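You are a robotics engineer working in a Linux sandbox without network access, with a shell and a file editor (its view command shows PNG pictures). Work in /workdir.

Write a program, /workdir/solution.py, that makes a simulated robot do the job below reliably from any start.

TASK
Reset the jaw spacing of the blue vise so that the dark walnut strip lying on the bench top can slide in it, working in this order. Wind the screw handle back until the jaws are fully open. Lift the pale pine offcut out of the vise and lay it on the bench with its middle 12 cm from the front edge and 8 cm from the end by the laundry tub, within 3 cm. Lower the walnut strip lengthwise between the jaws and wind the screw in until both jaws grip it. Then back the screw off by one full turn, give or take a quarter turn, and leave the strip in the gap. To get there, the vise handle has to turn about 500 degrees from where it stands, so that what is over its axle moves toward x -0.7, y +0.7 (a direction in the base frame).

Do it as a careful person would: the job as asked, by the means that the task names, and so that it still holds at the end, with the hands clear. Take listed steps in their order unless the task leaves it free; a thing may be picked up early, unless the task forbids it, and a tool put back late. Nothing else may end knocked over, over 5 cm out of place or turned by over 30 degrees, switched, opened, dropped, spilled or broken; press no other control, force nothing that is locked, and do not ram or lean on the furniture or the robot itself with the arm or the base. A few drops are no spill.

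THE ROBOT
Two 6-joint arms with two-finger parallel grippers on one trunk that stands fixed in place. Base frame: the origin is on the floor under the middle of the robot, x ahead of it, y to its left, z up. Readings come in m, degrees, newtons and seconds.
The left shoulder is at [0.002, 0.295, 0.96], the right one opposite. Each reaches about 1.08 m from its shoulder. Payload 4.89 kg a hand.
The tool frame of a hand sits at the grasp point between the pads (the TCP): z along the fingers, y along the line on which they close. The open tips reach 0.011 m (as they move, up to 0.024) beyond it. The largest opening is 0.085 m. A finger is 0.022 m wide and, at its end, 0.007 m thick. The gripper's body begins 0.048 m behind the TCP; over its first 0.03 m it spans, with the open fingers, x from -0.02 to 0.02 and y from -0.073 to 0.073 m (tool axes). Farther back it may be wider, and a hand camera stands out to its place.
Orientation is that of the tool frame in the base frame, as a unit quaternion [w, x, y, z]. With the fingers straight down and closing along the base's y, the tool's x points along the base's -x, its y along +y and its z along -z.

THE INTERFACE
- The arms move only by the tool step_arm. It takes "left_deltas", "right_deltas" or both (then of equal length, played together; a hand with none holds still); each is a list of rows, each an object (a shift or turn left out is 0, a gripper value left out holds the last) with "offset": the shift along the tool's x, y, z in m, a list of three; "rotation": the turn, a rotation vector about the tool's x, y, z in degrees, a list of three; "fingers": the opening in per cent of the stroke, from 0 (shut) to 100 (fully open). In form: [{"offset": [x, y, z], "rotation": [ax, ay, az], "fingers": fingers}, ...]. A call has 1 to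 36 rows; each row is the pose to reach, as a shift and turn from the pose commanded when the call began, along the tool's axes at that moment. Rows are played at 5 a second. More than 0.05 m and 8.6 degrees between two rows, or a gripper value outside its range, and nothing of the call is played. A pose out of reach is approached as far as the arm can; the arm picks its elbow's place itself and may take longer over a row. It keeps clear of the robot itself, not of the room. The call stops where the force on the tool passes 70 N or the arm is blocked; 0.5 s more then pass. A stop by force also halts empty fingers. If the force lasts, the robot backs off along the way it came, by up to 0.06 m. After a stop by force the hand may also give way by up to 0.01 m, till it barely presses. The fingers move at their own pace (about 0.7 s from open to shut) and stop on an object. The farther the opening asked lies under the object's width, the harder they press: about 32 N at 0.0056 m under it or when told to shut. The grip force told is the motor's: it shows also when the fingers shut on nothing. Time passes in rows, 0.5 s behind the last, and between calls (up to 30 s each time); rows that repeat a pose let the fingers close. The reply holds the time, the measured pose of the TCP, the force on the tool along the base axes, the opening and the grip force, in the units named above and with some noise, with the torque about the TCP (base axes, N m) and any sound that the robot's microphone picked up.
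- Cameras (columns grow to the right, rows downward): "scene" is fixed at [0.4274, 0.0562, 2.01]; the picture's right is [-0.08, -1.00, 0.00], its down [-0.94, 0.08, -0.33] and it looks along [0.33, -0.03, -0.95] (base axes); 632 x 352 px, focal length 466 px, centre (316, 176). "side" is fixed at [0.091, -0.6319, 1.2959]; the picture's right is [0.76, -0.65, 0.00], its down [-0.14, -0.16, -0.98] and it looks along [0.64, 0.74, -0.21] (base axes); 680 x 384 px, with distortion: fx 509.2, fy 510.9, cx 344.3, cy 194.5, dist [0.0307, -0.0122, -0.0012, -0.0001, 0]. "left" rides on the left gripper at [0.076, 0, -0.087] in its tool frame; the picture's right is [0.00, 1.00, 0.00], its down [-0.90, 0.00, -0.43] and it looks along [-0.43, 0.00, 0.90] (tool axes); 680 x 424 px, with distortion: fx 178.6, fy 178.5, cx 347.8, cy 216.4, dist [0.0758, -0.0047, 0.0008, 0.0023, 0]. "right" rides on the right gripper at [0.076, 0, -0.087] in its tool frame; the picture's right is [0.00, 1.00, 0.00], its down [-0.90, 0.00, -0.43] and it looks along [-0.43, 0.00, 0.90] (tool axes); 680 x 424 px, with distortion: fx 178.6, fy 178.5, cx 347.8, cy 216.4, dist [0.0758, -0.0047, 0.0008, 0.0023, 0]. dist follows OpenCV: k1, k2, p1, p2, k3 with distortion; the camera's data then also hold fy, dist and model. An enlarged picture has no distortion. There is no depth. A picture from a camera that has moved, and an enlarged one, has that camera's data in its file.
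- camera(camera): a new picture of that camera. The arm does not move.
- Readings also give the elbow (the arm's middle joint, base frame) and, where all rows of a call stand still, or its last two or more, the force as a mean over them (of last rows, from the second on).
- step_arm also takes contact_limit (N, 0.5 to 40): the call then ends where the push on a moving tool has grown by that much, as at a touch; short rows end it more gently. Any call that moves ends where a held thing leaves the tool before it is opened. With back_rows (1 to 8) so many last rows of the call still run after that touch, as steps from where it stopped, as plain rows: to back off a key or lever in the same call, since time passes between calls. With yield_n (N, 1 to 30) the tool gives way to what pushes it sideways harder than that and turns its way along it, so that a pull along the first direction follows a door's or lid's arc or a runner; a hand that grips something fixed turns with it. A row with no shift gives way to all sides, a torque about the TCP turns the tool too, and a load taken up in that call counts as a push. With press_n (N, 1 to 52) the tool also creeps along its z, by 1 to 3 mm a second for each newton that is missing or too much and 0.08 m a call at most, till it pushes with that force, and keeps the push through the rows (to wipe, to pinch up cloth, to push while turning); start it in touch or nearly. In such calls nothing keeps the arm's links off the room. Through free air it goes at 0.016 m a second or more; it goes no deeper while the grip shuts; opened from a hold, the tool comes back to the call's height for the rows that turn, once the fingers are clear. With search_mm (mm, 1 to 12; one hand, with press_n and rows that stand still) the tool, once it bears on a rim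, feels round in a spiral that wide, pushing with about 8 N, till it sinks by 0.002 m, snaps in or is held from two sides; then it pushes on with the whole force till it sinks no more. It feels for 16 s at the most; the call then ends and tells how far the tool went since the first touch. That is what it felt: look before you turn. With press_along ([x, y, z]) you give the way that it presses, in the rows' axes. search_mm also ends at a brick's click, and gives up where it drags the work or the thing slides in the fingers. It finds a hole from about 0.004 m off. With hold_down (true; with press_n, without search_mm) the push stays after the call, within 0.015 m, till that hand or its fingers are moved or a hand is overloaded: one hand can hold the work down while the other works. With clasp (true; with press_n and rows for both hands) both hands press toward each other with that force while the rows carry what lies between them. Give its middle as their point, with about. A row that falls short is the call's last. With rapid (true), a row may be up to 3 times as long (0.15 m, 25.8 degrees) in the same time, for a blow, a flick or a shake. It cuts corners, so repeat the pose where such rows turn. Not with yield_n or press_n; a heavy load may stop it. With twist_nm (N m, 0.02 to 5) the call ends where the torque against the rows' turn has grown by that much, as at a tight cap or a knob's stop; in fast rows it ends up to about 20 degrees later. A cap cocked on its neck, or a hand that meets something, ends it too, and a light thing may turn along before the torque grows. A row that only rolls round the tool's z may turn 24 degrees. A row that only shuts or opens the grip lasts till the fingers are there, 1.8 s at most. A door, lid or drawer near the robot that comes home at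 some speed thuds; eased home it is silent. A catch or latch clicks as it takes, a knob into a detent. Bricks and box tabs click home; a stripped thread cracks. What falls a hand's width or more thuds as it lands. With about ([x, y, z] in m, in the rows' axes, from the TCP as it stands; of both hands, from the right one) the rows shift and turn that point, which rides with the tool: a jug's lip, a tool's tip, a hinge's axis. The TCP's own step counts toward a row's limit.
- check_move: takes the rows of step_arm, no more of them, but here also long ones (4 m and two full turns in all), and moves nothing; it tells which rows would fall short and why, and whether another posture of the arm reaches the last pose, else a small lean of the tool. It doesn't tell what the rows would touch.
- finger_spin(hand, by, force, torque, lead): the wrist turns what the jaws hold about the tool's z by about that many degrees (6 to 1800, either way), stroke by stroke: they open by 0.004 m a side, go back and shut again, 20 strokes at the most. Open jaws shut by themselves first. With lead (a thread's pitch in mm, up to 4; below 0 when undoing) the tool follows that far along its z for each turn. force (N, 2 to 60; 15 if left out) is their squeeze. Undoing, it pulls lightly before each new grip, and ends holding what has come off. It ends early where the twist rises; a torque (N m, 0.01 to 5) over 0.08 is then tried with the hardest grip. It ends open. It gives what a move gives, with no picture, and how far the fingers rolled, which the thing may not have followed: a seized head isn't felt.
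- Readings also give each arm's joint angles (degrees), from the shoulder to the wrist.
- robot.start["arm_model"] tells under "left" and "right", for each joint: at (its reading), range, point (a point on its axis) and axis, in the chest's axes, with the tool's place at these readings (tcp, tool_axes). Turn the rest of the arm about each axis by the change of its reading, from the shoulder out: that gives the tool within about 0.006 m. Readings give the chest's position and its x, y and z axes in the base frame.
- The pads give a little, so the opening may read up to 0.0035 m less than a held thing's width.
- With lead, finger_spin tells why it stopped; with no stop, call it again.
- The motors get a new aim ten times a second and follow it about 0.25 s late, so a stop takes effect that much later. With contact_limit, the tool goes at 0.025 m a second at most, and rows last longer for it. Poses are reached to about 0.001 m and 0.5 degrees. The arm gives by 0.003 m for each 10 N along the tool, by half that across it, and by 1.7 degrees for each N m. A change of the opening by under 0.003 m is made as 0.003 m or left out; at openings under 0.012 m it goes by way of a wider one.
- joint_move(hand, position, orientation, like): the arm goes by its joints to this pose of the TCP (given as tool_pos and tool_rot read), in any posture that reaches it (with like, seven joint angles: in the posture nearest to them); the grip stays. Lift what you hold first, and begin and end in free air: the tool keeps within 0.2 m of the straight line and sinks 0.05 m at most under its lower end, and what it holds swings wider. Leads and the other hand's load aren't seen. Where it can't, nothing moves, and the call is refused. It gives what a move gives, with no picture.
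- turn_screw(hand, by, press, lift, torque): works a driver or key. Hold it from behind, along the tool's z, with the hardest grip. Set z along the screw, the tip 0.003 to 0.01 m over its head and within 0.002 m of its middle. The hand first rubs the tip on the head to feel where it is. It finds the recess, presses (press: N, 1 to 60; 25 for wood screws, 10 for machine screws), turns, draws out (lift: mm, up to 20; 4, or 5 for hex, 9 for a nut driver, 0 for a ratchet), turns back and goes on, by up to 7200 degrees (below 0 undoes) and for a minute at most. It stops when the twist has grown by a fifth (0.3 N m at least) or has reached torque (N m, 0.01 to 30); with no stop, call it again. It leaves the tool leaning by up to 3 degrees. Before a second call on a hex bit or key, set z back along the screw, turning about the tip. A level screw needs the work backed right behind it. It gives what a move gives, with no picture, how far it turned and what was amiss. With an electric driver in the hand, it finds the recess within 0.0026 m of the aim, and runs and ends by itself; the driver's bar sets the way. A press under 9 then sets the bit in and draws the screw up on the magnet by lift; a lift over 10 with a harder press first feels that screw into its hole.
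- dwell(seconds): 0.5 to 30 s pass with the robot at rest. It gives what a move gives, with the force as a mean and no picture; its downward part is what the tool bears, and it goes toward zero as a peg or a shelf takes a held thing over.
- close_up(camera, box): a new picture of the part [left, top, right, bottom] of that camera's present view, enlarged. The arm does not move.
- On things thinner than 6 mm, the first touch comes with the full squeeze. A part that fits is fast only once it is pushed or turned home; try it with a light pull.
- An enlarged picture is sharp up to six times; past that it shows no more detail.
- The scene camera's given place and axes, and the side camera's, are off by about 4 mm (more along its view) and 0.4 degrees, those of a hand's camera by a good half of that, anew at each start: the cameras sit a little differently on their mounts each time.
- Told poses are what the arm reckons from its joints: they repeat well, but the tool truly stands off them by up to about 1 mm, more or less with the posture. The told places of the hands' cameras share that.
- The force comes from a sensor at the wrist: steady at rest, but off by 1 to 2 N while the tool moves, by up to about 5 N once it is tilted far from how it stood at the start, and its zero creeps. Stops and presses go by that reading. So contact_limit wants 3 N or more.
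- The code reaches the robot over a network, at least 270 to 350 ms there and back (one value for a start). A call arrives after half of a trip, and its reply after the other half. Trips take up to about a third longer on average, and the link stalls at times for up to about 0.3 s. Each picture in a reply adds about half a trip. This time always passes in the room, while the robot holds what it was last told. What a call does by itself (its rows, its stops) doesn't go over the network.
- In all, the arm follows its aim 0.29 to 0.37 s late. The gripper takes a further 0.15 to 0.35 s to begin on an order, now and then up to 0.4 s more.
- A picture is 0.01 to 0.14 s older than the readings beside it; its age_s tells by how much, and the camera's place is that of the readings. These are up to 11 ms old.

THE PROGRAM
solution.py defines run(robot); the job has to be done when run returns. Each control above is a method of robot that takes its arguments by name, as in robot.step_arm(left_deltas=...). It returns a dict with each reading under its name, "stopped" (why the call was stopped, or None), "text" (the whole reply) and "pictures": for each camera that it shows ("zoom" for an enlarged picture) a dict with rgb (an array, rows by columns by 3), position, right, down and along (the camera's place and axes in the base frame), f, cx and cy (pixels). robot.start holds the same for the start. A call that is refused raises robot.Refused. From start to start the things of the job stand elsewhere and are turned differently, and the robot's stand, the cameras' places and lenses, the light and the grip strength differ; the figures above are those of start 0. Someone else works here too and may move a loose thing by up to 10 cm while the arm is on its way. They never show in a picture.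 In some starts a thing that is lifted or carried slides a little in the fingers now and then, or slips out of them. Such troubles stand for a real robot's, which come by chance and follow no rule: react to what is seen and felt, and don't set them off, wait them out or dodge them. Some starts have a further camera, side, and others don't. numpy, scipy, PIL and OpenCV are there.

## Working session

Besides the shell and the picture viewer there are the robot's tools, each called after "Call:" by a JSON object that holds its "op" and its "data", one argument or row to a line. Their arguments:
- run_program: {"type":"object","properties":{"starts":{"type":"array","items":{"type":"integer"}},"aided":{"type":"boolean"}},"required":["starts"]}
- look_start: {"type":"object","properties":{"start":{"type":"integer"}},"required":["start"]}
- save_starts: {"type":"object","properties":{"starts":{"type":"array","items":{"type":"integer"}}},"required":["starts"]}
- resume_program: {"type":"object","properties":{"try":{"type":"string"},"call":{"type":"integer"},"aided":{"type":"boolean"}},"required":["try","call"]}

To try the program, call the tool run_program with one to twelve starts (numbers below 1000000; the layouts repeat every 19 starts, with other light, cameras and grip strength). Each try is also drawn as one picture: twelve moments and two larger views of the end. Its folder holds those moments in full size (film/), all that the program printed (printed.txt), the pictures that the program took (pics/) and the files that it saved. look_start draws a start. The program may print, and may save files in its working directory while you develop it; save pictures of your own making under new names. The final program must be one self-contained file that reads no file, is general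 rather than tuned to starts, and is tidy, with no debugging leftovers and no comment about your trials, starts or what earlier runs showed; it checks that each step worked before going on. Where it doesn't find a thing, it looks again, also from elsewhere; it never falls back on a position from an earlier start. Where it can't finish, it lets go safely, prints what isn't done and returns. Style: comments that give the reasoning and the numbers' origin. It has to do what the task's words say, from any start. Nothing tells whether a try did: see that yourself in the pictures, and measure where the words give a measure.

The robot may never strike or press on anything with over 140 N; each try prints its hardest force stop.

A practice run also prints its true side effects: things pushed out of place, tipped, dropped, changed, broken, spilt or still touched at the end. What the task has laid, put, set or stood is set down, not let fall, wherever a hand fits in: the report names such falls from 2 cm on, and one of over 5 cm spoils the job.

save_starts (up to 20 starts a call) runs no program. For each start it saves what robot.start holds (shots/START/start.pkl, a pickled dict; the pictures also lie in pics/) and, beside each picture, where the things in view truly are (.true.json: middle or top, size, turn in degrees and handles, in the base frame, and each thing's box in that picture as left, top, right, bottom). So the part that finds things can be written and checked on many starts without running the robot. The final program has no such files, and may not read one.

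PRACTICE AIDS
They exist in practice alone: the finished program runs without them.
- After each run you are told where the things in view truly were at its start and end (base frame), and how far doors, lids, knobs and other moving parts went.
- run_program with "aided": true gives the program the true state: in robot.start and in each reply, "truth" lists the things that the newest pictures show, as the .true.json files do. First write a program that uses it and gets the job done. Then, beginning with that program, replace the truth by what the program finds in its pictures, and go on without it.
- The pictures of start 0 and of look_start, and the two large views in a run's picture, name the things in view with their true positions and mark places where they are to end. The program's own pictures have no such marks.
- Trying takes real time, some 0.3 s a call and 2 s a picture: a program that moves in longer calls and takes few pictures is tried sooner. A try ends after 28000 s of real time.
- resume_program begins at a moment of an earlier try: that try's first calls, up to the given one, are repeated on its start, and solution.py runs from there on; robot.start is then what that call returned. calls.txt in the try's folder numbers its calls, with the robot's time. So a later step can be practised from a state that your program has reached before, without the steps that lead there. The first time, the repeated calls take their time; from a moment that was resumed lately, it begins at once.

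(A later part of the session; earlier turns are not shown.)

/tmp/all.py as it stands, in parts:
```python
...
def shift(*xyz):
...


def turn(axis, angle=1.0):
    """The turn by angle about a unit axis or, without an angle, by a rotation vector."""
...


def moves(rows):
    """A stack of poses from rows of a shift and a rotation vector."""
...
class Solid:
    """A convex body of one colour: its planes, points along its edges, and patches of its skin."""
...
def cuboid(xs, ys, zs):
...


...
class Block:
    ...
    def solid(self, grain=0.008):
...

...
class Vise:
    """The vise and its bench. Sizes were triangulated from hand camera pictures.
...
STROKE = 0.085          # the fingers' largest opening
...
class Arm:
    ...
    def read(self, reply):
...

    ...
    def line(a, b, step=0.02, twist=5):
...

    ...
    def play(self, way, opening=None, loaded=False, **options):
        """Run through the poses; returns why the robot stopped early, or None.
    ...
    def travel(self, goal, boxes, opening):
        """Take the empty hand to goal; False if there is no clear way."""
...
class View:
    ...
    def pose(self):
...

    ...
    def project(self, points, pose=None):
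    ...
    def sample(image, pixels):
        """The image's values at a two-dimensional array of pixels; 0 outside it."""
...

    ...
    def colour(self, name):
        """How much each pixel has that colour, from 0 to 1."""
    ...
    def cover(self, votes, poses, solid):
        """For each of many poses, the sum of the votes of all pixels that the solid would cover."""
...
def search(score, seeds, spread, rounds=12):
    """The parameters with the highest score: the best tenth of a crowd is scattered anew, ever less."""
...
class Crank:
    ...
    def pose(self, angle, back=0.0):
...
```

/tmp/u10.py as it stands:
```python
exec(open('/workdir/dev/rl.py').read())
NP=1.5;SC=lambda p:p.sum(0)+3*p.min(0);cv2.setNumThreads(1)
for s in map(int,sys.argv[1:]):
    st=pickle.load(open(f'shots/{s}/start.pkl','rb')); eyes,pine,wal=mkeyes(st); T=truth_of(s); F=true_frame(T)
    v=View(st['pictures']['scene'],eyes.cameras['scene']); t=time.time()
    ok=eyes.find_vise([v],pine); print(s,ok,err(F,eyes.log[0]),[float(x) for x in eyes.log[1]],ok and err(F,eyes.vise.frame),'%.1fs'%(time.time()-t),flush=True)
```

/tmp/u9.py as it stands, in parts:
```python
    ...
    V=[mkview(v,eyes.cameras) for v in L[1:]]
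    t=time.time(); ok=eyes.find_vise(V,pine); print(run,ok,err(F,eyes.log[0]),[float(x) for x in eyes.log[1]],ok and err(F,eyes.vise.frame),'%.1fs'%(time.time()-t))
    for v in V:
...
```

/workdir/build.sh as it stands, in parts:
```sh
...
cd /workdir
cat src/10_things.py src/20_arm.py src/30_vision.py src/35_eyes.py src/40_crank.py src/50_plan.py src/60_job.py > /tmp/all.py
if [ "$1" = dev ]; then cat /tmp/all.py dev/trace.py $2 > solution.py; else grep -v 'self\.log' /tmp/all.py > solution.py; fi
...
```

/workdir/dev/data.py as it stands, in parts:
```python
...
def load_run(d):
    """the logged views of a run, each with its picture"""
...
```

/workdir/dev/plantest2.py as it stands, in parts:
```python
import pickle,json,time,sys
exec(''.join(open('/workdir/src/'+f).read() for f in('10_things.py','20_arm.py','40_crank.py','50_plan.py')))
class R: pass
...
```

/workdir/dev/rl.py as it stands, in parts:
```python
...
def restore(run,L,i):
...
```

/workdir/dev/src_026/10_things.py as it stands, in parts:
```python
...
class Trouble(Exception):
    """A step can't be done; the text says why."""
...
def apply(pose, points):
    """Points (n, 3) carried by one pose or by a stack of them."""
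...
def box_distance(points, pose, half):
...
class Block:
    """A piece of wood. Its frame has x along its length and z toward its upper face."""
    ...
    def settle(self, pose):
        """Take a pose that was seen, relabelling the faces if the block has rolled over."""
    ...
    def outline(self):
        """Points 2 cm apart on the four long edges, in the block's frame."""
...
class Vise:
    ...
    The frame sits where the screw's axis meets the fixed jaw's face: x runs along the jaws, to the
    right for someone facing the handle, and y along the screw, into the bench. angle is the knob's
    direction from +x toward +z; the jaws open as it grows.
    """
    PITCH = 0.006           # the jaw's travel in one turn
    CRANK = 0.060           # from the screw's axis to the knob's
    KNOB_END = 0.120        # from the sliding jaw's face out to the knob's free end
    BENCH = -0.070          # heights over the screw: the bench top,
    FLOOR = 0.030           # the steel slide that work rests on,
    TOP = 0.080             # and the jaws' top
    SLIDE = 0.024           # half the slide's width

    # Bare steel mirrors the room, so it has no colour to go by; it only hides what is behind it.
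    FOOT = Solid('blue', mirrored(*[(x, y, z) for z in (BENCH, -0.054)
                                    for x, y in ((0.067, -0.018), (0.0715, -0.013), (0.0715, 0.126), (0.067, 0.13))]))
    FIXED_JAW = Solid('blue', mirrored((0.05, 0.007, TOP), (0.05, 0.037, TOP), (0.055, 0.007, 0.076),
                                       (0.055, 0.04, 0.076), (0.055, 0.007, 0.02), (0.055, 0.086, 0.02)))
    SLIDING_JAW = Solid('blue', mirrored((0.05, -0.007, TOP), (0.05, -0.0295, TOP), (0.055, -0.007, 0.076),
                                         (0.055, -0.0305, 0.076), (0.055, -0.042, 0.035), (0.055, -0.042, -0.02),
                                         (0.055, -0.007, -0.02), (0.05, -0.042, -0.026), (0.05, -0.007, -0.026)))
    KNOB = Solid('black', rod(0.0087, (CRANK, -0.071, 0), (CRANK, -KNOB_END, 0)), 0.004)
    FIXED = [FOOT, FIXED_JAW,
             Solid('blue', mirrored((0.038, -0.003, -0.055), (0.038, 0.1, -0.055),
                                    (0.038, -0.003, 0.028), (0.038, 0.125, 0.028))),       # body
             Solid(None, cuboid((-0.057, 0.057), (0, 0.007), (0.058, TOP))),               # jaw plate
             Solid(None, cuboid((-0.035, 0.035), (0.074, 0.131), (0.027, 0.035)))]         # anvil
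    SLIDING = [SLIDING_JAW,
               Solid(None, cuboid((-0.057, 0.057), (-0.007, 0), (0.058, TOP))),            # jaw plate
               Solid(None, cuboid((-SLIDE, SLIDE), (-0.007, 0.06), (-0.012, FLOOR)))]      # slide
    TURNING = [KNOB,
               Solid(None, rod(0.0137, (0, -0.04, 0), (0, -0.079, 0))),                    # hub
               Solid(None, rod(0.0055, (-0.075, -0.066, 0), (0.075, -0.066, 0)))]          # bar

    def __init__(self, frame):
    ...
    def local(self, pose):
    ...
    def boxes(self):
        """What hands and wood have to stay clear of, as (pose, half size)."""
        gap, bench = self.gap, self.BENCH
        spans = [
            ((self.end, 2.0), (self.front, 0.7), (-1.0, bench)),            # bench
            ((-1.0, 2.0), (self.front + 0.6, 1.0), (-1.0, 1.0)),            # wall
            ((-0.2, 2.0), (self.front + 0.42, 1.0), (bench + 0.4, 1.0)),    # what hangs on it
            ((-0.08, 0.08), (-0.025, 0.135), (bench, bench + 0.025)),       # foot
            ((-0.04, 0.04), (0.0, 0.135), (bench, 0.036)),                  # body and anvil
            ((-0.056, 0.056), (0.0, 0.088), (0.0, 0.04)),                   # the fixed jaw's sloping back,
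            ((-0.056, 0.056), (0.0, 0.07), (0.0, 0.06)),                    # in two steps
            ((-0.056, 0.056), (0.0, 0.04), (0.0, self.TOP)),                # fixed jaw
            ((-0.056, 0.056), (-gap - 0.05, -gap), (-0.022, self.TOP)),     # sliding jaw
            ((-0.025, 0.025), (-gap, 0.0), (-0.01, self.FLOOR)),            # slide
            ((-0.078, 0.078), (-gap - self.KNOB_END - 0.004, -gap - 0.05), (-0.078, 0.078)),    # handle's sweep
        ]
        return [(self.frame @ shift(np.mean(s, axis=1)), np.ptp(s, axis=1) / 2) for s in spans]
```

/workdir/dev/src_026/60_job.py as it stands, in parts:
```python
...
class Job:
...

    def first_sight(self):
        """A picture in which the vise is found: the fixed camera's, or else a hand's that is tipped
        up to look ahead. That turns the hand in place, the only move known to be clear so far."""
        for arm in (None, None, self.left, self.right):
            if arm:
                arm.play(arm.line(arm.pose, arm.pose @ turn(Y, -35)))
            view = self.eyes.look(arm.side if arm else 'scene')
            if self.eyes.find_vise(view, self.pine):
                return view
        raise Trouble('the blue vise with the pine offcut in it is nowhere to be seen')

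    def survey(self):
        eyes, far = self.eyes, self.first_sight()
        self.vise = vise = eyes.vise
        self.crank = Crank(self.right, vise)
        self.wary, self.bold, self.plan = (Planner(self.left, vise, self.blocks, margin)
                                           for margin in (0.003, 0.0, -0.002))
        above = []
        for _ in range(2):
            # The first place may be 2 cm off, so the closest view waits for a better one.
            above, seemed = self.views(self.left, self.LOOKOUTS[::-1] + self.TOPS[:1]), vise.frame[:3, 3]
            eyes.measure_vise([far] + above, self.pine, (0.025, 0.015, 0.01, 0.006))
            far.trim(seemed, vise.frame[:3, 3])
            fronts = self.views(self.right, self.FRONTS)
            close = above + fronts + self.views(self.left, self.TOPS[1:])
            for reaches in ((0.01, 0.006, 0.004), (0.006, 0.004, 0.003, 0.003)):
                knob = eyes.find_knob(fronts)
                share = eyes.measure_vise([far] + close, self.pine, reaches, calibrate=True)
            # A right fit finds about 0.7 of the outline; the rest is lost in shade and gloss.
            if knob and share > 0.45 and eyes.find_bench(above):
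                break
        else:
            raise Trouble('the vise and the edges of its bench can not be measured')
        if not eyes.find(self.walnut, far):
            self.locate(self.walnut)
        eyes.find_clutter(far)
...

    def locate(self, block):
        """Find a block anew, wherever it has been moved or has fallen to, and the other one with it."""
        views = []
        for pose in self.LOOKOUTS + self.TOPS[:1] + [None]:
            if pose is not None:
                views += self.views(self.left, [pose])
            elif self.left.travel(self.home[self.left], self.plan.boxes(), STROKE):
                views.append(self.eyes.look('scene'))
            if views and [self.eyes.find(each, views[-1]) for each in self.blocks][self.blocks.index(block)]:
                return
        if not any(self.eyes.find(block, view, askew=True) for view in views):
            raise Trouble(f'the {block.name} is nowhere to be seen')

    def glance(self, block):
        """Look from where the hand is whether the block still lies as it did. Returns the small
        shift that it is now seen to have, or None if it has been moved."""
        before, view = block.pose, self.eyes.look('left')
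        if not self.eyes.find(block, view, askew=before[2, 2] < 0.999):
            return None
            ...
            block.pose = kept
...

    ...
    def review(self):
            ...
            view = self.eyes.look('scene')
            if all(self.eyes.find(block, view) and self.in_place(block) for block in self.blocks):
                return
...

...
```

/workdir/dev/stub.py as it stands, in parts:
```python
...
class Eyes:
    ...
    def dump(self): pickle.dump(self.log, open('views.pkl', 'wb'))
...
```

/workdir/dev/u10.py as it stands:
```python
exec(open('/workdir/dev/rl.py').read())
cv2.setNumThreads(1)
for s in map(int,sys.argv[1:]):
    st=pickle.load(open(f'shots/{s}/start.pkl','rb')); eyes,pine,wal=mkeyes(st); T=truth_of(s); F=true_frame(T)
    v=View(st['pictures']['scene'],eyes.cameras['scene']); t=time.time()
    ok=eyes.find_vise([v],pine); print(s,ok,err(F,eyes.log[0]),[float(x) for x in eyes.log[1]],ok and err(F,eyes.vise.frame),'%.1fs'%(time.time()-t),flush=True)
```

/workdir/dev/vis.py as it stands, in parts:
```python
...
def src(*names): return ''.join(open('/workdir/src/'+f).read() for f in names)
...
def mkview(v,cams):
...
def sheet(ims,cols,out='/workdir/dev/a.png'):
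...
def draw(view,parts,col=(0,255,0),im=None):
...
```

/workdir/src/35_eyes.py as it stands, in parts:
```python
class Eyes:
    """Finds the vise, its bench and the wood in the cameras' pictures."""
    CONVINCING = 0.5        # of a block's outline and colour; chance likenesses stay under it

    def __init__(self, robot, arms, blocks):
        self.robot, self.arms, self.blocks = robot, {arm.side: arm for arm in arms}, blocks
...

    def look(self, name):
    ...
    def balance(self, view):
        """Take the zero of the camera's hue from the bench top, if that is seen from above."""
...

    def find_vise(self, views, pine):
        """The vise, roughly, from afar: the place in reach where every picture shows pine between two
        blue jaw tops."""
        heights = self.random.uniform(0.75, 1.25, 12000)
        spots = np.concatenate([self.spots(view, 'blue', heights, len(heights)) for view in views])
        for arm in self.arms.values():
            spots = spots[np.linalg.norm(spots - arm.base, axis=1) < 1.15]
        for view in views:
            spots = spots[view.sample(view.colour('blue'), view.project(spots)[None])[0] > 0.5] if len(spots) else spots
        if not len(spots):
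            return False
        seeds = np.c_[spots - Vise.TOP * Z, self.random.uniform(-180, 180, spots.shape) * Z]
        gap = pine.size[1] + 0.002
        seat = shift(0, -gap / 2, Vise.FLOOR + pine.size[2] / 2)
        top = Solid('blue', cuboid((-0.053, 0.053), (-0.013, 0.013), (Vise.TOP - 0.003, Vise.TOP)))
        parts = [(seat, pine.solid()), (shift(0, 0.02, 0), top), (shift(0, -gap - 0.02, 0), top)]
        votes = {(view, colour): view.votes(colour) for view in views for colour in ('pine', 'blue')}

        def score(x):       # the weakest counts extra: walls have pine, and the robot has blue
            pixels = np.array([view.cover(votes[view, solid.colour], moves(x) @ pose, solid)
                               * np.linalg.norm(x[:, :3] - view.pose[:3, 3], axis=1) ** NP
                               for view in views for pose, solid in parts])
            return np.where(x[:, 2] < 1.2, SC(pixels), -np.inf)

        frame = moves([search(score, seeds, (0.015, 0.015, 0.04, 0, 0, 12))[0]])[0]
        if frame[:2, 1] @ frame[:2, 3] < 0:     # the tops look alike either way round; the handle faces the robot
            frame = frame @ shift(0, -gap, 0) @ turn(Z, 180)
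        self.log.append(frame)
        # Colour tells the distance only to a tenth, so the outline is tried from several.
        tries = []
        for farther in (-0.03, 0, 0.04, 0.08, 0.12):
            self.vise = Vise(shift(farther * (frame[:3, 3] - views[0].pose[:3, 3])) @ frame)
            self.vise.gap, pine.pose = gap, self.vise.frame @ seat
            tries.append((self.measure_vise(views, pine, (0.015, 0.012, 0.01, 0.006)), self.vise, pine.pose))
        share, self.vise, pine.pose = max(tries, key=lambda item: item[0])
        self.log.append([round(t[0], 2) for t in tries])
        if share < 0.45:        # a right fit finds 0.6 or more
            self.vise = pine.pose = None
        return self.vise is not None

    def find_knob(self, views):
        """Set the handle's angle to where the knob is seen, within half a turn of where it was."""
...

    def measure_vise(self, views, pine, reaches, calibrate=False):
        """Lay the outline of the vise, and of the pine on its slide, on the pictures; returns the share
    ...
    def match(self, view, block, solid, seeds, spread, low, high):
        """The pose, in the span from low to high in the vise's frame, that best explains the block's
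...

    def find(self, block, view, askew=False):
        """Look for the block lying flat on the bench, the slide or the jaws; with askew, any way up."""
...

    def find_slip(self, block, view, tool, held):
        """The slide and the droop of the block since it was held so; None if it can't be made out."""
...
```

```bash
cd /workdir; python - <<'EOF'
p='src/35_eyes.py'; s=open(p).read()
s=s.replace("""
                               * np.linalg.norm(x[:, :3] - view.pose[:3, 3], axis=1) ** NP
""","""
                               / np.maximum(view.cover(view.free, moves(x) @ pose, solid), NP)
""")
open(p,'w').write(s)
EOF
for v in "NP=20;SC=lambda p:p.sum(0)+3*p.min(0)" "NP=20;SC=lambda p:p.sum(0)" "NP=100;SC=lambda p:p.sum(0)+p.min(0)"; do echo "$v"; sed "s/^ims=\[\]/ims=[];$v/" dev/u9.py > /tmp/u9.py; python /tmp/u9.py > /tmp/o1 & sed "s/^cv2.setNum/$v;cv2.setNum/" dev/u10.py > /tmp/u10.py; python /tmp/u10.py 0 3 5 9 11 17 18 14 > /tmp/o2; wait; cat /tmp/o1 /tmp/o2; done
```

```text
NP=20;SC=lambda p:p.sum(0)+3*p.min(0)
runs/033_start1 False [ 10.0 -47.0 -35.8] [  0.0  -0.0 -38.1] [0.14, 0.15, 0.14, 0.14, 0.09] False 4.4s
runs/033_start101 False [ 12.1 -38.4 -39.1] [  0.0  -0.0 -37.1] [0.15, 0.18, 0.15, 0.14, 0.1] False 4.0s
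runs/033_start14 False [-527.3 234.5 163.7] [  0.0  -0.0 -82.4] [0.02, 0.02, 0.01, 0.02, 0.02] False 4.4s
runs/033_start16 False [-470.2 285.4 164.9] [  0.0  -0.0  -3.6] [0.01, 0.01, 0.01, 0.02, 0.02] False 4.1s
runs/033_start18 False [-547.7 207.8 213.6] [  0.0   0.0  10.6] [0.07, 0.07, 0.08, 0.08, 0.08] False 4.0s
runs/033_start4 False [ 22.5 -38.5 -42.9] [  0.0  -0.0 -42.6] [0.17, 0.15, 0.13, 0.1, 0.1] False 4.1s
runs/033_start60 False [ 10.0 -43.9 -37.6] [  0.0  -0.0 -36.7] [0.18, 0.18, 0.16, 0.15, 0.12] False 5.3s
runs/033_start8 False [-531.6 291.9 158.9] [  0.0  -0.0 -75.2] [0.03, 0.03, 0.03, 0.03, 0.01] False 4.3s
0 True [ -1.6  -3.8   4.4] [  0.0   0.0   0.5] [0.7, 0.7, 0.7, 0.71, 0.7] [ 11.8   1.3 -18.5] [  0.0  -0.0   0.0] 3.9s
3 True [-32.6 -23.1  64.3] [  0.0  -0.0  -0.6] [0.65, 0.6, 0.65, 0.61, 0.62] [ -1.9  -9.6   9.7] [  0.0  -0.0  -0.2] 3.5s
5 True [ -0.2   4.1  -5.7] [  0.0  -0.0  -1.1] [0.73, 0.72, 0.73, 0.74, 0.68] [  6.2   5.0 -25.6] [  0.0  -0.0  -0.1] 5.5s
9 True [ -0.1   3.8   2.4] [  0.0  -0.0   1.0] [0.7, 0.7, 0.71, 0.7, 0.65] [  6.2   4.8  -5.2] [  0.0  -0.0   0.3] 5.5s
11 True [ -2.3   1.1 -24.9] [  0.0  -0.0  -0.4] [0.78, 0.78, 0.77, 0.78, 0.59] [ -7.6   2.7  -9.3] [  0.0  -0.0  -0.4] 5.5s
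17 False [119.2  64.3 -430.3] [ -0.0  -0.0 -95.6] [0.16, 0.14, 0.17, 0.18, 0.19] False 5.0s
18 True [ -4.2  -8.7 -11.0] [  0.0  -0.0  -0.1] [0.66, 0.66, 0.66, 0.65, 0.59] [ -5.9 -11.2  -3.5] [  0.0  -0.0  -0.0] 5.4s
14 True [ -8.7  -3.4  16.0] [  0.0  -0.0  -0.2] [0.64, 0.65, 0.65, 0.66, 0.64] [ 15.4   4.8 -16.4] [  0.0  -0.0  -0.6] 5.1s
NP=20;SC=lambda p:p.sum(0)
runs/033_start1 False [ 98.9 158.1 -208.5] [  0.0  -0.0  -5.2] [0.09, 0.09, 0.09, 0.1, 0.11] False 4.3s
runs/033_start101 False [ 18.5 -36.4 -41.4] [  0.0  -0.0 -34.4] [0.18, 0.17, 0.14, 0.15, 0.1] False 4.3s
runs/033_start14 False [-534.3 254.2 163.5] [  0.0  -0.0 -83.9] [0.04, 0.03, 0.02, 0.03, 0.04] False 4.0s
runs/033_start16 False [-465.0 296.9 169.7] [  0.0  -0.0  -5.4] [0.0, 0.01, 0.01, 0.02, 0.01] False 4.2s
runs/033_start18 False [-545.6 195.2 214.7] [  0.0   0.0  11.2] [0.08, 0.06, 0.05, 0.05, 0.04] False 3.9s
runs/033_start4 False [ 32.3 -31.7 -50.5] [  0.0  -0.0 -41.4] [0.14, 0.14, 0.12, 0.1, 0.1] False 4.1s
runs/033_start60 False [ 90.3 148.3 -205.5] [  0.0  -0.0  -8.2] [0.11, 0.14, 0.13, 0.15, 0.15] False 4.4s
runs/033_start8 False [-518.0 281.4 162.6] [  0.0  -0.0 -71.3] [0.02, 0.02, 0.02, 0.01, 0.01] False 4.6s
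0 True [ -2.2  -4.8   8.1] [  0.0  -0.0  -0.1] [0.7, 0.7, 0.7, 0.71, 0.71] [ 15.5   3.5 -27.4] [  0.0  -0.0   0.1] 3.8s
3 False [-586.1  15.2 -396.6] [  0.0  -0.0  -1.6] [0.12, 0.12, 0.1, 0.09, 0.09] False 4.4s
5 True [  2.1   4.6 -12.6] [  0.0  -0.0  -0.6] [0.72, 0.72, 0.72, 0.73, 0.68] [  6.5   5.0 -26.6] [  0.0  -0.0  -0.1] 6.0s
9 False [ 60.9 -851.1 -452.1] [  0.0  -0.0 -82.1] [0.05, 0.05, 0.06, 0.03, 0.03] False 4.9s
11 False [-838.7 -428.8 -437.1] [  0.0  -0.0  51.3] [0.04, 0.03, 0.03, 0.03, 0.03] False 5.1s
17 False [-841.7 243.7 -234.9] [  0.0  -0.0 -10.9] [0.15, 0.12, 0.11, 0.1, 0.07] False 5.2s
18 False [-832.4   6.0 -305.5] [  0.0   0.0  14.3] [0.11, 0.13, 0.14, 0.12, 0.12] False 5.0s
14 True [-18.6  -7.5  30.6] [  0.0  -0.0  -0.8] [0.63, 0.64, 0.65, 0.66, 0.66] [ 19.5   7.0 -24.1] [  0.0  -0.0  -0.6] 4.7s
NP=100;SC=lambda p:p.sum(0)+p.min(0)
runs/033_start1 False [ 23.5 -36.1 -41.3] [  0.0  -0.0 -33.6] [0.17, 0.17, 0.13, 0.12, 0.09] False 4.4s
runs/033_start101 False [ 22.7 -27.8 -42.9] [  0.0  -0.0 -32.8] [0.18, 0.18, 0.14, 0.14, 0.11] False 4.2s
runs/033_start14 False [-581.5 108.3 194.5] [  0.0  -0.0 -74.8] [0.04, 0.04, 0.06, 0.04, 0.02] False 4.4s
runs/033_start16 False [-549.6 283.4 153.2] [  0.0  -0.0 -40.9] [0.04, 0.03, 0.05, 0.05, 0.02] False 4.5s
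runs/033_start18 False [-385.6 369.9 143.4] [ -0.0  -0.0 -90.8] [0.04, 0.03, 0.01, 0.03, 0.03] False 4.7s
runs/033_start4 False [ 30.8 -31.8 -48.5] [  0.0  -0.0 -40.4] [0.15, 0.14, 0.12, 0.1, 0.1] False 4.1s
runs/033_start60 False [ 21.8 -28.8 -45.7] [  0.0  -0.0 -31.9] [0.19, 0.18, 0.15, 0.13, 0.12] False 4.2s
runs/033_start8 False [-551.0 173.9 186.7] [  0.0   0.0  11.2] [0.05, 0.05, 0.04, 0.06, 0.05] False 5.0s
0 True [ -1.7  -4.0   6.2] [  0.0   0.0   0.2] [0.7, 0.7, 0.7, 0.71, 0.71] [ 11.7   1.2 -18.2] [  0.0  -0.0   0.0] 4.0s
3 False [-582.1   9.0 -358.7] [  0.0  -0.0  -3.9] [0.11, 0.11, 0.1, 0.11, 0.1] False 3.5s
5 True [  2.3   4.3 -14.3] [  0.0  -0.0  -0.3] [0.72, 0.72, 0.72, 0.74, 0.67] [  6.5   5.0 -26.3] [  0.0  -0.0  -0.0] 5.7s
9 False [ 67.2 -859.1 -467.3] [  0.0  -0.0 -81.8] [0.06, 0.05, 0.04, 0.03, 0.03] False 5.6s
11 False [-843.0 -446.1 -467.8] [  0.0  -0.0  64.3] [0.07, 0.06, 0.04, 0.04, 0.04] False 5.4s
17 False [-841.7 243.7 -234.9] [  0.0  -0.0 -10.9] [0.15, 0.12, 0.11, 0.1, 0.07] False 5.6s
18 True [-21.1 -25.8  58.8] [  0.0  -0.0   0.5] [0.62, 0.65, 0.66, 0.66, 0.66] [ -6.0 -11.3  -3.1] [  0.0  -0.0   0.0] 5.5s
14 True [-15.0  -6.1  27.4] [  0.0  -0.0  -0.7] [0.63, 0.65, 0.65, 0.66, 0.65] [ 13.5   3.7 -12.6] [  0.0  -0.0  -0.6] 4.6s
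```

```bash
cd /workdir; python - <<'EOF'
p='src/35_eyes.py'; s=open(p).read()
old=s[s.index('    def find_vise('):s.index('    def find_knob(')]
new='''    def find_vise(self, views, pine):
        """The vise, roughly, from afar: the place in reach where the pictures show pine between two
        blue jaw tops, and where its whole outline fits as well."""
        heights = self.random.uniform(0.75, 1.25, 12000)
        spots = np.concatenate([self.spots(view, 'blue', heights, len(heights)) for view in views])
        for arm in self.arms.values():
            spots = spots[np.linalg.norm(spots - arm.base, axis=1) < 1.15]
        gap = pine.size[1] + 0.002
        seat = shift(0, -gap / 2, Vise.FLOOR + pine.size[2] / 2)
        top = Solid('blue', cuboid((-0.053, 0.053), (-0.013, 0.013), (Vise.TOP - 0.003, Vise.TOP)))
        parts = [(seat, pine.solid()), (shift(0, 0.02, 0), top), (shift(0, -gap - 0.02, 0), top)]
        votes = {(view, colour): view.votes(colour) for view in views for colour in ('pine', 'blue')}

        def score(x):
            # Pixels are scaled to areas, or whatever is nearer would win. The weakest part counts
            # extra: walls have pine, and the robot has blue.
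            areas = np.array([view.cover(votes[view, solid.colour], moves(x) @ pose, solid)
                              * ((x[:, :3] - view.pose[:3, 3]) ** 2).sum(1) for view in views for pose, solid in parts])
            return np.where((x[:, 2] > 0.65) & (x[:, 2] < 1.2), areas.sum(0) + 3 * areas.min(0), -np.inf)

        for _ in range(8):
            if not len(spots):
                break
            seeds = np.c_[spots - Vise.TOP * Z, self.random.uniform(-180, 180, spots.shape) * Z]
            frame = moves([search(score, seeds, (0.015, 0.015, 0.04, 0, 0, 12))[0]])[0]
            if frame[:2, 1] @ frame[:2, 3] < 0:     # the tops look alike either way round; the handle faces the robot
                frame = frame @ shift(0, -gap, 0) @ turn(Z, 180)
            self.vise, pine.pose = Vise(frame), frame @ seat
            self.vise.gap = gap
            share = self.measure_vise(views, pine, (0.015, 0.012, 0.01, 0.006))
            self.log.append(round(share, 2))
            if share > 0.4:     # a right fit finds over half of the outline, a wrong one under a fifth
                return True
            far = np.linalg.norm(spots - frame[:3, 3], axis=1)
            spots = spots[far > far.min() + 0.2]
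        self.vise = pine.pose = None
        return False

'''
s=s.replace(old,new); open(p,'w').write(s)
EOF
sed -i 's/err(F,eyes.log\[0\]),\[float(x) for x in eyes.log\[1\]\]/[float(x) for x in eyes.log]/' dev/u9.py dev/u10.py; python dev/u9.py > /tmp/o1 & python dev/u10.py $(seq 0 18) > /tmp/o2; wait; cat /tmp/o1 /tmp/o2
```

```text
runs/033_start1 False [0.09, 0.06, 0.01, 0.06, 0.08, 0.09, 0.08, 0.07] False 20.7s
runs/033_start101 True [0.06, 0.02, 0.01, 0.06, 0.09, 0.68] [  4.2  11.0  -5.5] [  0.0  -0.0   0.1] 15.0s
runs/033_start14 True [0.03, 0.08, 0.15, 0.12, 0.04, 0.53] [  7.1   6.3  -3.0] [  0.0  -0.0   0.4] 12.8s
runs/033_start16 True [0.03, 0.06, 0.06, 0.12, 0.06, 0.64] [ -0.6  -1.8   0.7] [  0.0  -0.0   0.2] 13.0s
runs/033_start18 False [0.04, 0.09, 0.01, 0.06, 0.06, 0.14, 0.11, 0.13] False 16.9s
runs/033_start4 False [0.0, 0.05, 0.12, 0.07, 0.09, 0.09, 0.04, 0.0] False 17.3s
runs/033_start60 False [0.06, 0.12, 0.02, 0.07, 0.08, 0.1, 0.06, 0.16] False 22.0s
runs/033_start8 True [0.02, 0.07, 0.08, 0.61] [  2.3   1.8   0.8] [  0.0  -0.0  -0.0] 8.7s
0 True [0.7] [  7.7  -1.2  -8.5] [  0.0  -0.0  -0.1] 2.1s
1 True [0.77] [  0.4  -4.7   0.6] [  0.0  -0.0  -0.3] 2.8s
2 True [0.69] [ 10.9   8.3  -4.3] [  0.0  -0.0   0.1] 2.0s
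3 True [0.62] [  4.6  -4.7  -4.0] [  0.0  -0.0  -0.2] 1.7s
4 True [0.75] [ -0.7  -6.0  -3.8] [  0.0  -0.0  -0.3] 2.9s
5 True [0.73] [  2.4   4.2 -12.1] [  0.0  -0.0  -0.2] 2.3s
6 True [0.73] [  2.0  -6.6   1.2] [  0.0  -0.0  -0.2] 2.6s
7 True [0.81] [  4.3  -6.3  -3.9] [  0.0  -0.0  -0.3] 3.1s
8 True [0.65] [-10.1   0.7  -3.9] [  0.0  -0.0   0.1] 1.7s
9 True [0.71] [  4.9   4.4  -2.2] [  0.0  -0.0   0.2] 2.9s
10 True [0.73] [ 18.0   6.9   6.6] [  0.0  -0.0   0.1] 1.6s
11 True [0.79] [ -6.8   2.7 -11.3] [  0.0  -0.0  -0.3] 2.8s
12 True [0.7] [  6.3   5.5   1.3] [  0.0  -0.0  -0.2] 1.5s
13 True [0.77] [ -8.6   2.1  -0.5] [  0.0  -0.0  -0.3] 2.8s
14 True [0.65] [  3.6  -1.3   5.2] [  0.0  -0.0  -0.6] 2.1s
15 True [0.74] [  8.7  -0.9  -2.9] [  0.0  -0.0  -0.1] 2.3s
16 True [0.71] [ -2.5   0.9  -9.0] [  0.0  -0.0   0.1] 2.4s
17 True [0.65] [ -2.4   7.3  -8.0] [  0.0  -0.0  -0.2] 2.2s
18 True [0.66] [ -5.0 -10.3  -6.8] [  0.0  -0.0   0.1] 3.0s
```

```bash
cd /workdir; python - <<'EOF'
p='src/35_eyes.py'; s=open(p).read()
old=s[s.index('        heights = self.random.uniform(0.75'):s.index('        gap = pine.size[1] + 0.002')]
new='''        heights = self.random.uniform(0.75, 1.25, 12000)
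        spots = np.concatenate([self.spots(view, 'blue', heights, len(heights)) for view in views])
        if not len(spots):
            return False
        spots = spots[np.all([view.sample(view.colour('blue'), view.project(spots)[None])[0] > 0.5 for view in views]
                             + [np.linalg.norm(spots - arm.base, axis=1) < 1.15 for arm in self.arms.values()], axis=0)]
'''
s=s.replace(old,new); open(p,'w').write(s)
EOF
python dev/u9.py
```

```text
runs/033_start1 True [0.54] [  6.6   4.9  -5.8] [  0.0  -0.0  -0.3] 1.8s
runs/033_start101 True [0.67] [  4.3  11.0  -5.5] [  0.0  -0.0   0.1] 1.7s
runs/033_start14 True [0.04, 0.53] [  7.1   6.3  -3.0] [  0.0  -0.0   0.5] 3.2s
runs/033_start16 True [0.03, 0.64] [ -0.4  -1.8   0.5] [  0.0  -0.0   0.2] 3.2s
runs/033_start18 True [0.04, 0.57] [  6.9   6.8  -4.2] [  0.0  -0.0   0.8] 3.4s
runs/033_start4 True [0.64] [ 10.2   9.1  -9.1] [  0.0  -0.0  -0.5] 1.7s
runs/033_start60 True [0.12, 0.72] [  5.9   4.3  -4.6] [  0.0  -0.0   0.3] 3.6s
runs/033_start8 True [0.02, 0.61] [  2.1   1.7   0.9] [  0.0  -0.0  -0.1] 4.0s
```

```bash
cd /workdir; cat > dev/u11.py <<'EOF'
exec(open('/workdir/dev/rl.py').read())
for run in sorted(glob.glob('runs/02[2-5]_*')):
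    L=load_run(run); out={}
    for i in range(1,len(L)):
        if i>8 and i%4: continue
        eyes,pine,wal,v,_=restore(run,L,i)
        v.camera.cast=0; eyes.balance(v)
        if v.camera.cast: out.setdefault(L[i]['camera'],[]).append(v.camera.cast)
    print(run,{k:'%.3f..%.3f'%(min(a),max(a)) for k,a in out.items()},flush=True)
EOF
python dev/u11.py
```

```text
runs/022_start10 {'left': '-0.002..0.017'}
runs/022_start11 {'left': '-0.004..0.013'}
runs/022_start12 {'left': '0.003..0.013'}
runs/022_start13 {'left': '0.005..0.016'}
runs/022_start15 {'left': '-0.001..0.016'}
runs/022_start7 {'left': '-0.005..0.010'}
runs/023_start1 {'left': '-0.005..0.002'}
runs/023_start10 {'left': '0.000..0.012'}
runs/023_start16 {'left': '-0.002..0.005'}
runs/023_start17 {'left': '0.001..0.013'}
runs/023_start18 {'left': '-0.001..0.011'}
runs/023_start2 {'left': '0.004..0.016'}
runs/023_start4 {'left': '-0.004..0.008'}
runs/024_start0 {'left': '-0.003..0.003'}
runs/024_start15 {'left': '-0.001..0.014'}
runs/024_start4 {'left': '-0.005..0.009'}
runs/024_start5 {'left': '-0.002..0.014'}
runs/025_start12 {'left': '-0.006..0.010', 'scene': '-0.003..-0.003'}
runs/025_start17 {'left': '-0.006..0.013'}
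runs/025_start2 {'left': '0.002..0.014', 'scene': '0.005..0.005'}
runs/025_start3 {'left': '-0.004..0.012', 'scene': '0.002..0.003'}
runs/025_start6 {'left': '-0.004..0.001'}
runs/025_start8 {'left': '-0.004..-0.000'}
```

```bash
cd /workdir; python - <<'EOF'
p='src/35_eyes.py'; s=open(p).read()
s=s.replace('''            if share > 0.4:     # a right fit finds over half of the outline, a wrong one under a fifth
                return True
''','''            if share > 0.4:     # a right fit finds over half of the outline, a wrong one under a fifth
                self.balance(views[0])
                return True
''')
s=s.replace('''    CONVINCING = 0.5        # of a block's outline and colour; chance likenesses stay under it
''','''    CONVINCING = 0.5        # of a block's outline and colour; chance likenesses stay under it
    PLAIN = 0.7             # and so does a block that is taken to lie flat when it doesn't
''')
old=s[s.index('    def find(self, block, view'):s.index('    def find_slip(')]
new='''    def find(self, block, views, least=CONVINCING, askew=False):
        """Look for the block lying flat on the bench or on a part of the vise; with askew, any way up.
        Takes the best match in any of the pictures, if that is more convincing than least."""
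        vise, count = self.vise, 8000
        # What it may lie on: the height, the span of its middle, and how far it can be turned there.
        # On the bench that span ends where the left hand's reach does.
        supports = [(vise.BENCH, (vise.end, vise.front), (0.22, 0.5), 90),
                    (vise.FLOOR, (-0.06, 0.016 - vise.gap), (0.06, -0.016), 0),
                    (vise.TOP, (-0.07, -0.04 - vise.gap), (0.07, 0.045), 90),
                    (vise.ANVIL, (-0.04, 0.07), (0.04, 0.135), 90)]
        if block.pose is not None:      # where it was last, it most likely still is
            supports.sort(key=lambda support: abs(support[0] + block.size[2] / 2 - vise.local(block.pose)[2, 3]))
        rolls = (0,) if block.size[1] == block.size[2] else (0, 90)
        guesses = [(roll, floor + block.size[2 - roll // 90] / 2, low, high, (0, 0, yaw))
                   for roll in rolls for floor, low, high, yaw in supports]
        if askew:
            guesses.append((0, 0.03, (vise.end, vise.front - 0.08), (0.22, 0.5), (45, 30, 90)))
        best, sure = None, least
        for (roll, height, low, high, turns), view in itertools.product(guesses, views):
            lying, free = Block(block.name, block.colour, block.size[[0, 2, 1]] if roll else block.size), any(turns[:2])
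            heights = height + free * self.random.uniform(-0.08, 0.08, count)
            spots = self.spots(view, block.colour, vise.frame[2, 3] + heights, count)
            seeds = np.c_[apply(np.linalg.inv(vise.frame), spots), self.random.uniform(-1, 1, spots.shape) * turns]
            seeds[:, 2] = heights[:len(seeds)]
            spread = (0.015, 0.015, 0.015 * free, 12 * free, 12 * free, 8 if turns[2] else 0.2)
            pose, quality = self.match(view, block, lying.solid(), seeds, spread,
                                       low + (vise.BENCH + 0.012,), high + (0.15,))
            self.log.append((roll, round(height, 3), round(quality, 2)))
            quality -= 0.1 * free       # more freedom always fits a little better
            if quality > sure and min(box_distance(apply(pose, lying.outline()), *box).min()
                                      for box in vise.boxes()) < 0.015:      # it can't hang in the air
                best, sure = pose @ turn(X, -roll), quality
                if sure > self.PLAIN and not askew:
                    break
        if best is not None:
            block.settle(best)
        return best is not None

'''
s=s.replace(old,new); open(p,'w').write(s)

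p='src/10_things.py'; s=open(p).read()
s=s.replace('''    FLOOR = 0.030           # the steel slide that work rests on,
''','''    FLOOR = 0.030           # the steel slide that work rests on,
    ANVIL = 0.035           # the anvil behind the jaws,
''').replace("(0.074, 0.131), (0.027, 0.035)))]         # anvil","(0.074, 0.131), (0.027, ANVIL)))]         # anvil").replace("(0.0, 0.135), (bench, 0.036)),                  # body and anvil","(0.0, 0.135), (bench, self.ANVIL)),             # body and anvil")
open(p,'w').write(s)

p='src/60_job.py'; s=open(p).read()
old=s[s.index('    def first_sight('):s.index('    def survey(')]
new='''    def first_sight(self):
        """Find the vise with the fixed camera, or else with both hands' cameras, tipped up to look
        ahead. That turns the hands in place, the only move known to be clear so far. Returns the
        fixed camera's picture."""
        far = self.eyes.look('scene')
        if self.eyes.find_vise([far], self.pine):
            return far
        for arm in self.home:
            arm.play(arm.line(arm.pose, arm.pose @ turn(Y, -35)))
        far, *near = map(self.eyes.look, ('scene', 'left', 'right'))
        if self.eyes.find_vise([far], self.pine) or self.eyes.find_vise(near, self.pine):
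            return far
        raise Trouble('the blue vise with the pine offcut in it is nowhere to be seen')

'''
s=s.replace(old,new)
s=s.replace("if not eyes.find(self.walnut, far):","if not eyes.find(self.walnut, [far], eyes.PLAIN):")
old=s[s.index('    def locate('):s.index('    def glance(')]
new='''    def locate(self, block):
        """Find a block anew, wherever it has been moved or has fallen to, and the other one with it."""
        eyes, views = self.eyes, []
        for pose in self.LOOKOUTS + self.TOPS + [None]:
            if pose is not None:
                new = self.views(self.left, [pose])
            else:       # the fixed camera, with the arm out of its sight
                self.left.travel(self.home[self.left], self.plan.boxes(), STROKE)
                new = [eyes.look('scene')]
            views += new
            if block in [each for each in self.blocks if eyes.find(each, new, eyes.PLAIN)]:
                return
        if not eyes.find(block, views, askew=True):
            raise Trouble(f'the {block.name} is nowhere to be seen')

'''
s=s.replace(old,new)
s=s.replace("self.eyes.find(block, view, askew=before","self.eyes.find(block, [view], askew=before").replace("self.eyes.find(block, view) and","self.eyes.find(block, [view]) and")
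open(p,'w').write(s)
EOF
grep -n 'find(' src/*.py; for s in 6 8 12 17; do echo == $s; grep -n -A14 'INJECT' runs/025_start$s/printed.txt | cut -c1-230 | tail -16; done
```

```text
src/35_eyes.py:195:    def find(self, block, views, least=CONVINCING, askew=False):
src/60_job.py:74:        if not eyes.find(self.walnut, [far], eyes.PLAIN):
src/60_job.py:89:            if block in [each for each in self.blocks if eyes.find(each, new, eyes.PLAIN)]:
src/60_job.py:91:        if not eyes.find(block, views, askew=True):
src/60_job.py:98:        if not self.eyes.find(block, [view], askew=before[2, 2] < 0.999):
src/60_job.py:357:            if all(self.eyes.find(block, [view]) and self.in_place(block) for block in self.blocks):
== 6
23: INJECT drop at 0.26 (-0.084 -0.001 0.160 h-24.9 p-0.2)
24- put False
25-   [12] find pine False [[0, -0.04, 0.08], [0, 0.06, 0.0], [0, 0.11, 0.0], [90, -0.051, 0.17], [90, 0.049, 0.0], [90, 0.099, 0.0]] 1.5s
26-   [12] find walnut (-0.077 0.287 -0.051 h30.9 p-0.0) ERR [ -0.5   0.7  -0.9] [  0.0  -0.0  -0.1] tilt 0 [[0, -0.051, 0.93]] 0.6s
27-   [13] find pine False [[0, -0.04, 0.24], [0, 0.06, 0.0], [0, 0.11, 0.0], [90, -0.051, 0.29], [90, 0.049, 0.0], [90, 0.099, 0.0]] 2.3s
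28-   [13] find walnut False [[0, -0.051, 0.3], [0, 0.049, 0.0], [0, 0.099, 0.0]] 1.0s
29-   [14] find pine (-0.236 0.074 -0.040 h-34.1 p-0.0) ERR [-77.2  22.8 -80.9] [  0.0  -0.0 -13.1] tilt 90 [[0, -0.04, 0.62], [0, 0.06, 0.0], [0, 0.11, 0.0], [90, -0.051, 0.43], [90, 0.049, 0.0], [90, 0.099, 0.0]] 2.5s
30-   [14] find walnut (-0.078 0.287 -0.051 h31.0 p0.0) ERR [ -1.0   1.3  -0.9] [  0.0   0.0  -0.0] tilt 0 [[0, -0.051, 0.9]] 0.5s
31-   [15] find pine (-0.093 0.132 -0.040 h-118.4 p0.0) ERR [ -0.1   2.8  -1.9] [  0.0   0.0   0.6] tilt 61 [[0, -0.04, 0.67], [0, 0.06, 0.0], [0, 0.11, 0.0], [90, -0.051, 0.42], [90, 0.049, 0.0], [90, 0.099, 0.0]] 1.6s
32- pick pine False width 0.0624 grip [117.2 -108.4   8.0] [-115.6 127.7  10.1]
33-   [16] find pine (-0.101 0.134 -0.051 h-118.6 p0.0) ERR [  1.8  -5.3 -12.9] [  0.0   0.0   0.4] tilt 61 [[0, -0.04, 0.44], [0, 0.06, 0.0], [0, 0.11, 0.0], [90, -0.051, 0.52], [90, 0.049, 0.0], [90, 0.099, 0.0]] 1.4s
34-   [16] find walnut (-0.079 0.292 -0.051 h28.6 p-0.0) ERR [ -0.5   0.4  -0.9] [  0.0  -0.0   0.6] tilt 0 [[0, -0.051, 0.93]] 0.5s
35-   [17] find pine False [[0, -0.051, 0.32], [0, 0.049, 0.0], [0, 0.099, 0.04], [90, -0.04, 0.5], [90, 0.06, 0.0], [90, 0.11, 0.04]] 3.1s
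36- draw_in
37-   [18] find pine (-0.085 0.126 -0.040 h-118.6 p-0.0) ERR [  0.3  12.9  -1.9] [ -0.0  -0.0   0.4] tilt 61 [[0, -0.051, 0.53], [0, 0.049, 0.0], [0, 0.099, 0.0], [90, -0.04, 0.53], [90, 0.06, 0.0], [90, 0.11, 0.0]] 1.3s
== 8
23: INJECT drop at 0.11 (-0.028 -0.023 0.160 h-4.7 p-0.1)
24- put False
25-   [12] find pine (-0.086 -0.053 -0.051 h-8.0 p0.0) ERR [ -0.0 -24.0 -73.5] [ -0.0   0.0 -11.9] tilt 38 [[0, -0.04, 0.33], [0, 0.06, 0.22], [0, 0.11, 0.1], [90, -0.051, 0.51], [90, 0.049, 0.24], [90, 0.099, 0.09]] 4.9s
26-   [12] find walnut (-0.134 0.312 -0.051 h-4.0 p-0.0) ERR [ -2.4   1.3  -0.5] [  0.0  -0.0   0.2] tilt 0 [[0, -0.051, 0.92]] 0.7s
27-Stopped: the hand finds no way to take the pine offcut to its place. Not done: lay the pine offcut on the bench; lower the walnut strip between the jaws; grip the strip with the jaws; back the screw off by one turn; see that al
28-== stand_down
== 12
64-   [30] find walnut (-0.097 0.249 -0.051 h-105.9 p-0.0) ERR [ -0.5  -0.7  -1.6] [ -0.0  -0.0   0.4] tilt 90 [[0, -0.051, 0.89]] 0.6s
65-   [31] find walnut (-0.098 0.249 -0.051 h-105.9 p-0.0) ERR [ -0.4  -0.9  -1.6] [ -0.0  -0.0   0.3] tilt 90 [[0, -0.051, 0.88]] 0.6s
66- pick walnut True width 0.0380 grip [ 80.0  -0.9  10.0] [-177.2   1.1  31.3]
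67-   [32] slip walnut [0. 0.] (-0.146 0.225 0.144 h-106.0 p0.3) ERR [  1.3  -1.0  -1.7] [ -0.2   0.3   0.2] tilt 90 [["slip", 0.86, 0.86, 12]] 0.6s
68: INJECT drop at 0.74 (-0.026 0.031 0.145 h-164.9 p0.1)
69- put False
70-   [33] find pine (-0.176 0.065 -0.051 h-59.6 p0.0) ERR [  0.3  -3.2  -1.6] [ -0.0   0.0  -0.4] tilt 90 [[0, -0.051, 0.72]] 0.7s
71-   [33] find walnut False [[0, -0.051, 0.27], [0, 0.049, 0.0], [0, 0.099, 0.02]] 0.9s
72-   [34] find pine (-0.174 0.066 -0.051 h-59.4 p0.0) ERR [  0.5  -1.3  -1.6] [  0.0   0.0  -0.1] tilt 90 [[0, -0.051, 0.88]] 0.9s
73-   [34] find walnut False [[0, -0.051, 0.24], [0, 0.049, 0.0], [0, 0.099, 0.16]] 1.1s
74-   [35] find pine (-0.176 0.066 -0.051 h-59.6 p0.0) ERR [ -0.1  -3.2  -1.6] [ -0.0   0.0  -0.3] tilt 90 [[0, -0.051, 0.68], [0, 0.049, 0.0], [0, 0.099, 0.0], [90, -0.04, 0.59], [90, 0.06, 0.0], [90, 0.11, 0.0]] 2.9s
75-   [35] find walnut False [[0, -0.051, 0.12], [0, 0.049, 0.0], [0, 0.099, 0.01]] 1.0s
76-   [36] find pine (-0.172 0.067 -0.051 h-59.8 p-0.0) ERR [  0.8   1.3  -1.6] [  0.0  -0.0  -0.5] tilt 90 [[0, -0.051, 0.98]] 0.7s
77-   [36] find walnut (0.040 0.144 -0.051 h-15.2 p-0.0) ERR [ 18.6  46.1 -107.6] [ -0.0  -0.0  -0.0] tilt 90 [[0, -0.051, 0.56], [0, 0.049, 0.0], [0, 0.099, 0.07]] 1.0s
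78-Stopped: the hand finds no way to take the walnut strip to its place. Not done: lower the walnut strip between the jaws; grip the strip with the jaws; back the screw off by one turn; see that all is still in place.
79-== stand_down
== 17
37-   [18] find pine (-0.167 0.068 -0.051 h-59.9 p-0.0) ERR [  1.5   0.4  -0.7] [ -0.0  -0.0   0.4] tilt 90 [[0, -0.051, 0.93]] 0.6s
--
53: INJECT drop at 0.53 (-0.064 0.128 0.144 h18.2 p-0.0)
54- put False
55-   [26] find pine (-0.169 0.067 -0.051 h-58.7 p-0.0) ERR [  1.3  -0.6  -0.7] [ -0.0  -0.0   0.5] tilt 90 [[0, -0.051, 0.85]] 0.6s
56-   [26] find walnut (-0.138 0.253 -0.051 h72.5 p0.0) ERR [ -1.5  -0.9  -0.7] [  0.0   0.0  -0.2] tilt 0 [[0, -0.051, 0.91]] 0.5s
57-   [27] find walnut (-0.139 0.255 -0.051 h72.6 p0.0) ERR [  0.4  -0.1  -0.7] [  0.0   0.0  -0.1] tilt 0 [[0, -0.051, 0.88]] 0.6s
58-   [28] find walnut (-0.139 0.256 -0.051 h72.6 p0.0) ERR [  1.0   0.3  -0.7] [  0.0   0.0  -0.1] tilt 0 [[0, -0.051, 0.73]] 0.6s
59- pick walnut True width 0.0380 grip [-72.0  -1.0  10.0] [  0.1 160.0  -0.2]
60-   [29] slip walnut [0. 0.] (-0.155 0.246 0.143 h72.6 p0.2) ERR [ -1.2   0.1  -0.9] [  0.0   0.2  -0.1] tilt 0 [["slip", 0.92, 0.92, 19]] 0.9s
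61: INJECT drop at 0.47 (-0.077 0.128 0.144 h38.8 p0.4)
62- put False
63-   [30] find pine (-0.171 0.065 -0.051 h-58.8 p-0.0) ERR [  1.9  -0.6  -0.7] [ -0.0  -0.0  -0.5] tilt 90 [[0, -0.051, 0.86]] 0.6s
64-   [30] find walnut (-0.061 0.132 -0.051 h59.7 p-0.0) ERR [  1.1  -1.1 -21.7] [ -0.0  -0.0   1.9] tilt 13 [[0, -0.051, 0.87]] 0.5s
65-Stopped: the hand finds no way to take the walnut strip to its place. Not done: lower the walnut strip between the jaws; grip the strip with the jaws; back the screw off by one turn; see that all is still in place.
66-== stand_down
```

```bash
cd /workdir; cat > dev/u12.py <<'EOF'
exec(open('/workdir/dev/rl.py').read()); exec(src('40_crank.py','50_plan.py'))
ims=[]; out={}
for s,idx,k in ((6,[12,13,14],0),(6,[16],0),(8,[12],0),(12,[33,34,35,36],1),(17,[30],1)):
    run=f'runs/025_start{s}'; L=load_run(run); eyes,pine,wal,v,_=restore(run,L,idx[0]); b=(pine,wal)[k]; b.pose=None
    V=[mkview(L[i],eyes.cameras) for i in idx]
    t=time.time(); ok=eyes.find(b,V,askew=True); x=L[idx[-1]]['T'].get(b.colour+' offcut')
    print(s,ok,[tuple(map(float,l)) for l in eyes.log if l[2]>.45],'%.1fs'%(time.time()-t))
    if ok:
        l=eyes.vise.local(b.pose); print('   ',l[:3,3],Rotation.from_matrix(l[:3,:3]).as_euler('ZYX',degrees=True),b.size,'err',(b.pose[:3,3]-x['centre'])*1e3,x['tilt'],x['yaw'])
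        out[s,idx[0]]=pickle.dumps((eyes.vise.__dict__,[(q.pose,q.size) for q in (pine,wal)],k))
    ims+=[draw(w,[(b.pose,b.solid())] if ok else []) for w in V[-2:]]
pickle.dump(out,open('dev/askew.pkl','wb'))
sheet([cv2.resize(i,None,fx=.75,fy=.75) for i in ims],3)
EOF
python dev/u12.py
```

```text
6 True [(0.0, -0.04, 0.6), (0.0, 0.03, 0.64), (0.0, 0.03, 0.78)] 10.2s
    [-0.2033  0.0378 -0.0398] [-14.6529  78.7297  -0.0786] [0.22  0.06  0.038] err [-13.3076  30.9266 -80.7344] 90 -66.0
6 True [(0.0, -0.04, 0.47), (90.0, -0.051, 0.52), (0.0, 0.03, 0.86)] 1.8s
    [-0.0968  0.1332 -0.0383] [61.3802 -0.2559 27.4752] [0.22  0.06  0.038] err [-0.5412  1.0609 -0.1948] 61 -164.0
8 True [(90.0, -0.051, 0.52), (0.0, 0.03, 0.84)] 4.3s
    [-0.0751 -0.0382  0.0044] [ -3.2903 -24.8116  12.5456] [0.22  0.038 0.06 ] err [  2.1452 -15.6696 -18.0482] 38 139.0
12 True [(0.0, -0.051, 0.52), (0.0, 0.054, 0.93), (0.0, 0.054, 0.9), (0.0, 0.054, 0.9), (0.0, 0.054, 0.95), (0.0, 0.03, 0.94), (0.0, 0.03, 0.96), (0.0, 0.03, 0.96)] 6.6s
    [0.0124 0.1047 0.054 ] [-14.9275   0.       0.    ] [0.2   0.038 0.038] err [ 2.1324 -1.1186 -2.5603] 90 120.0
17 True [(0.0, -0.051, 0.86), (0.0, 0.03, 0.95)] 1.3s
    [-0.0614  0.1316 -0.051 ] [59.6711  0.      0.    ] [0.2   0.038 0.038] err [  1.3228  -0.8381 -21.7471] 13 -167.0
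```

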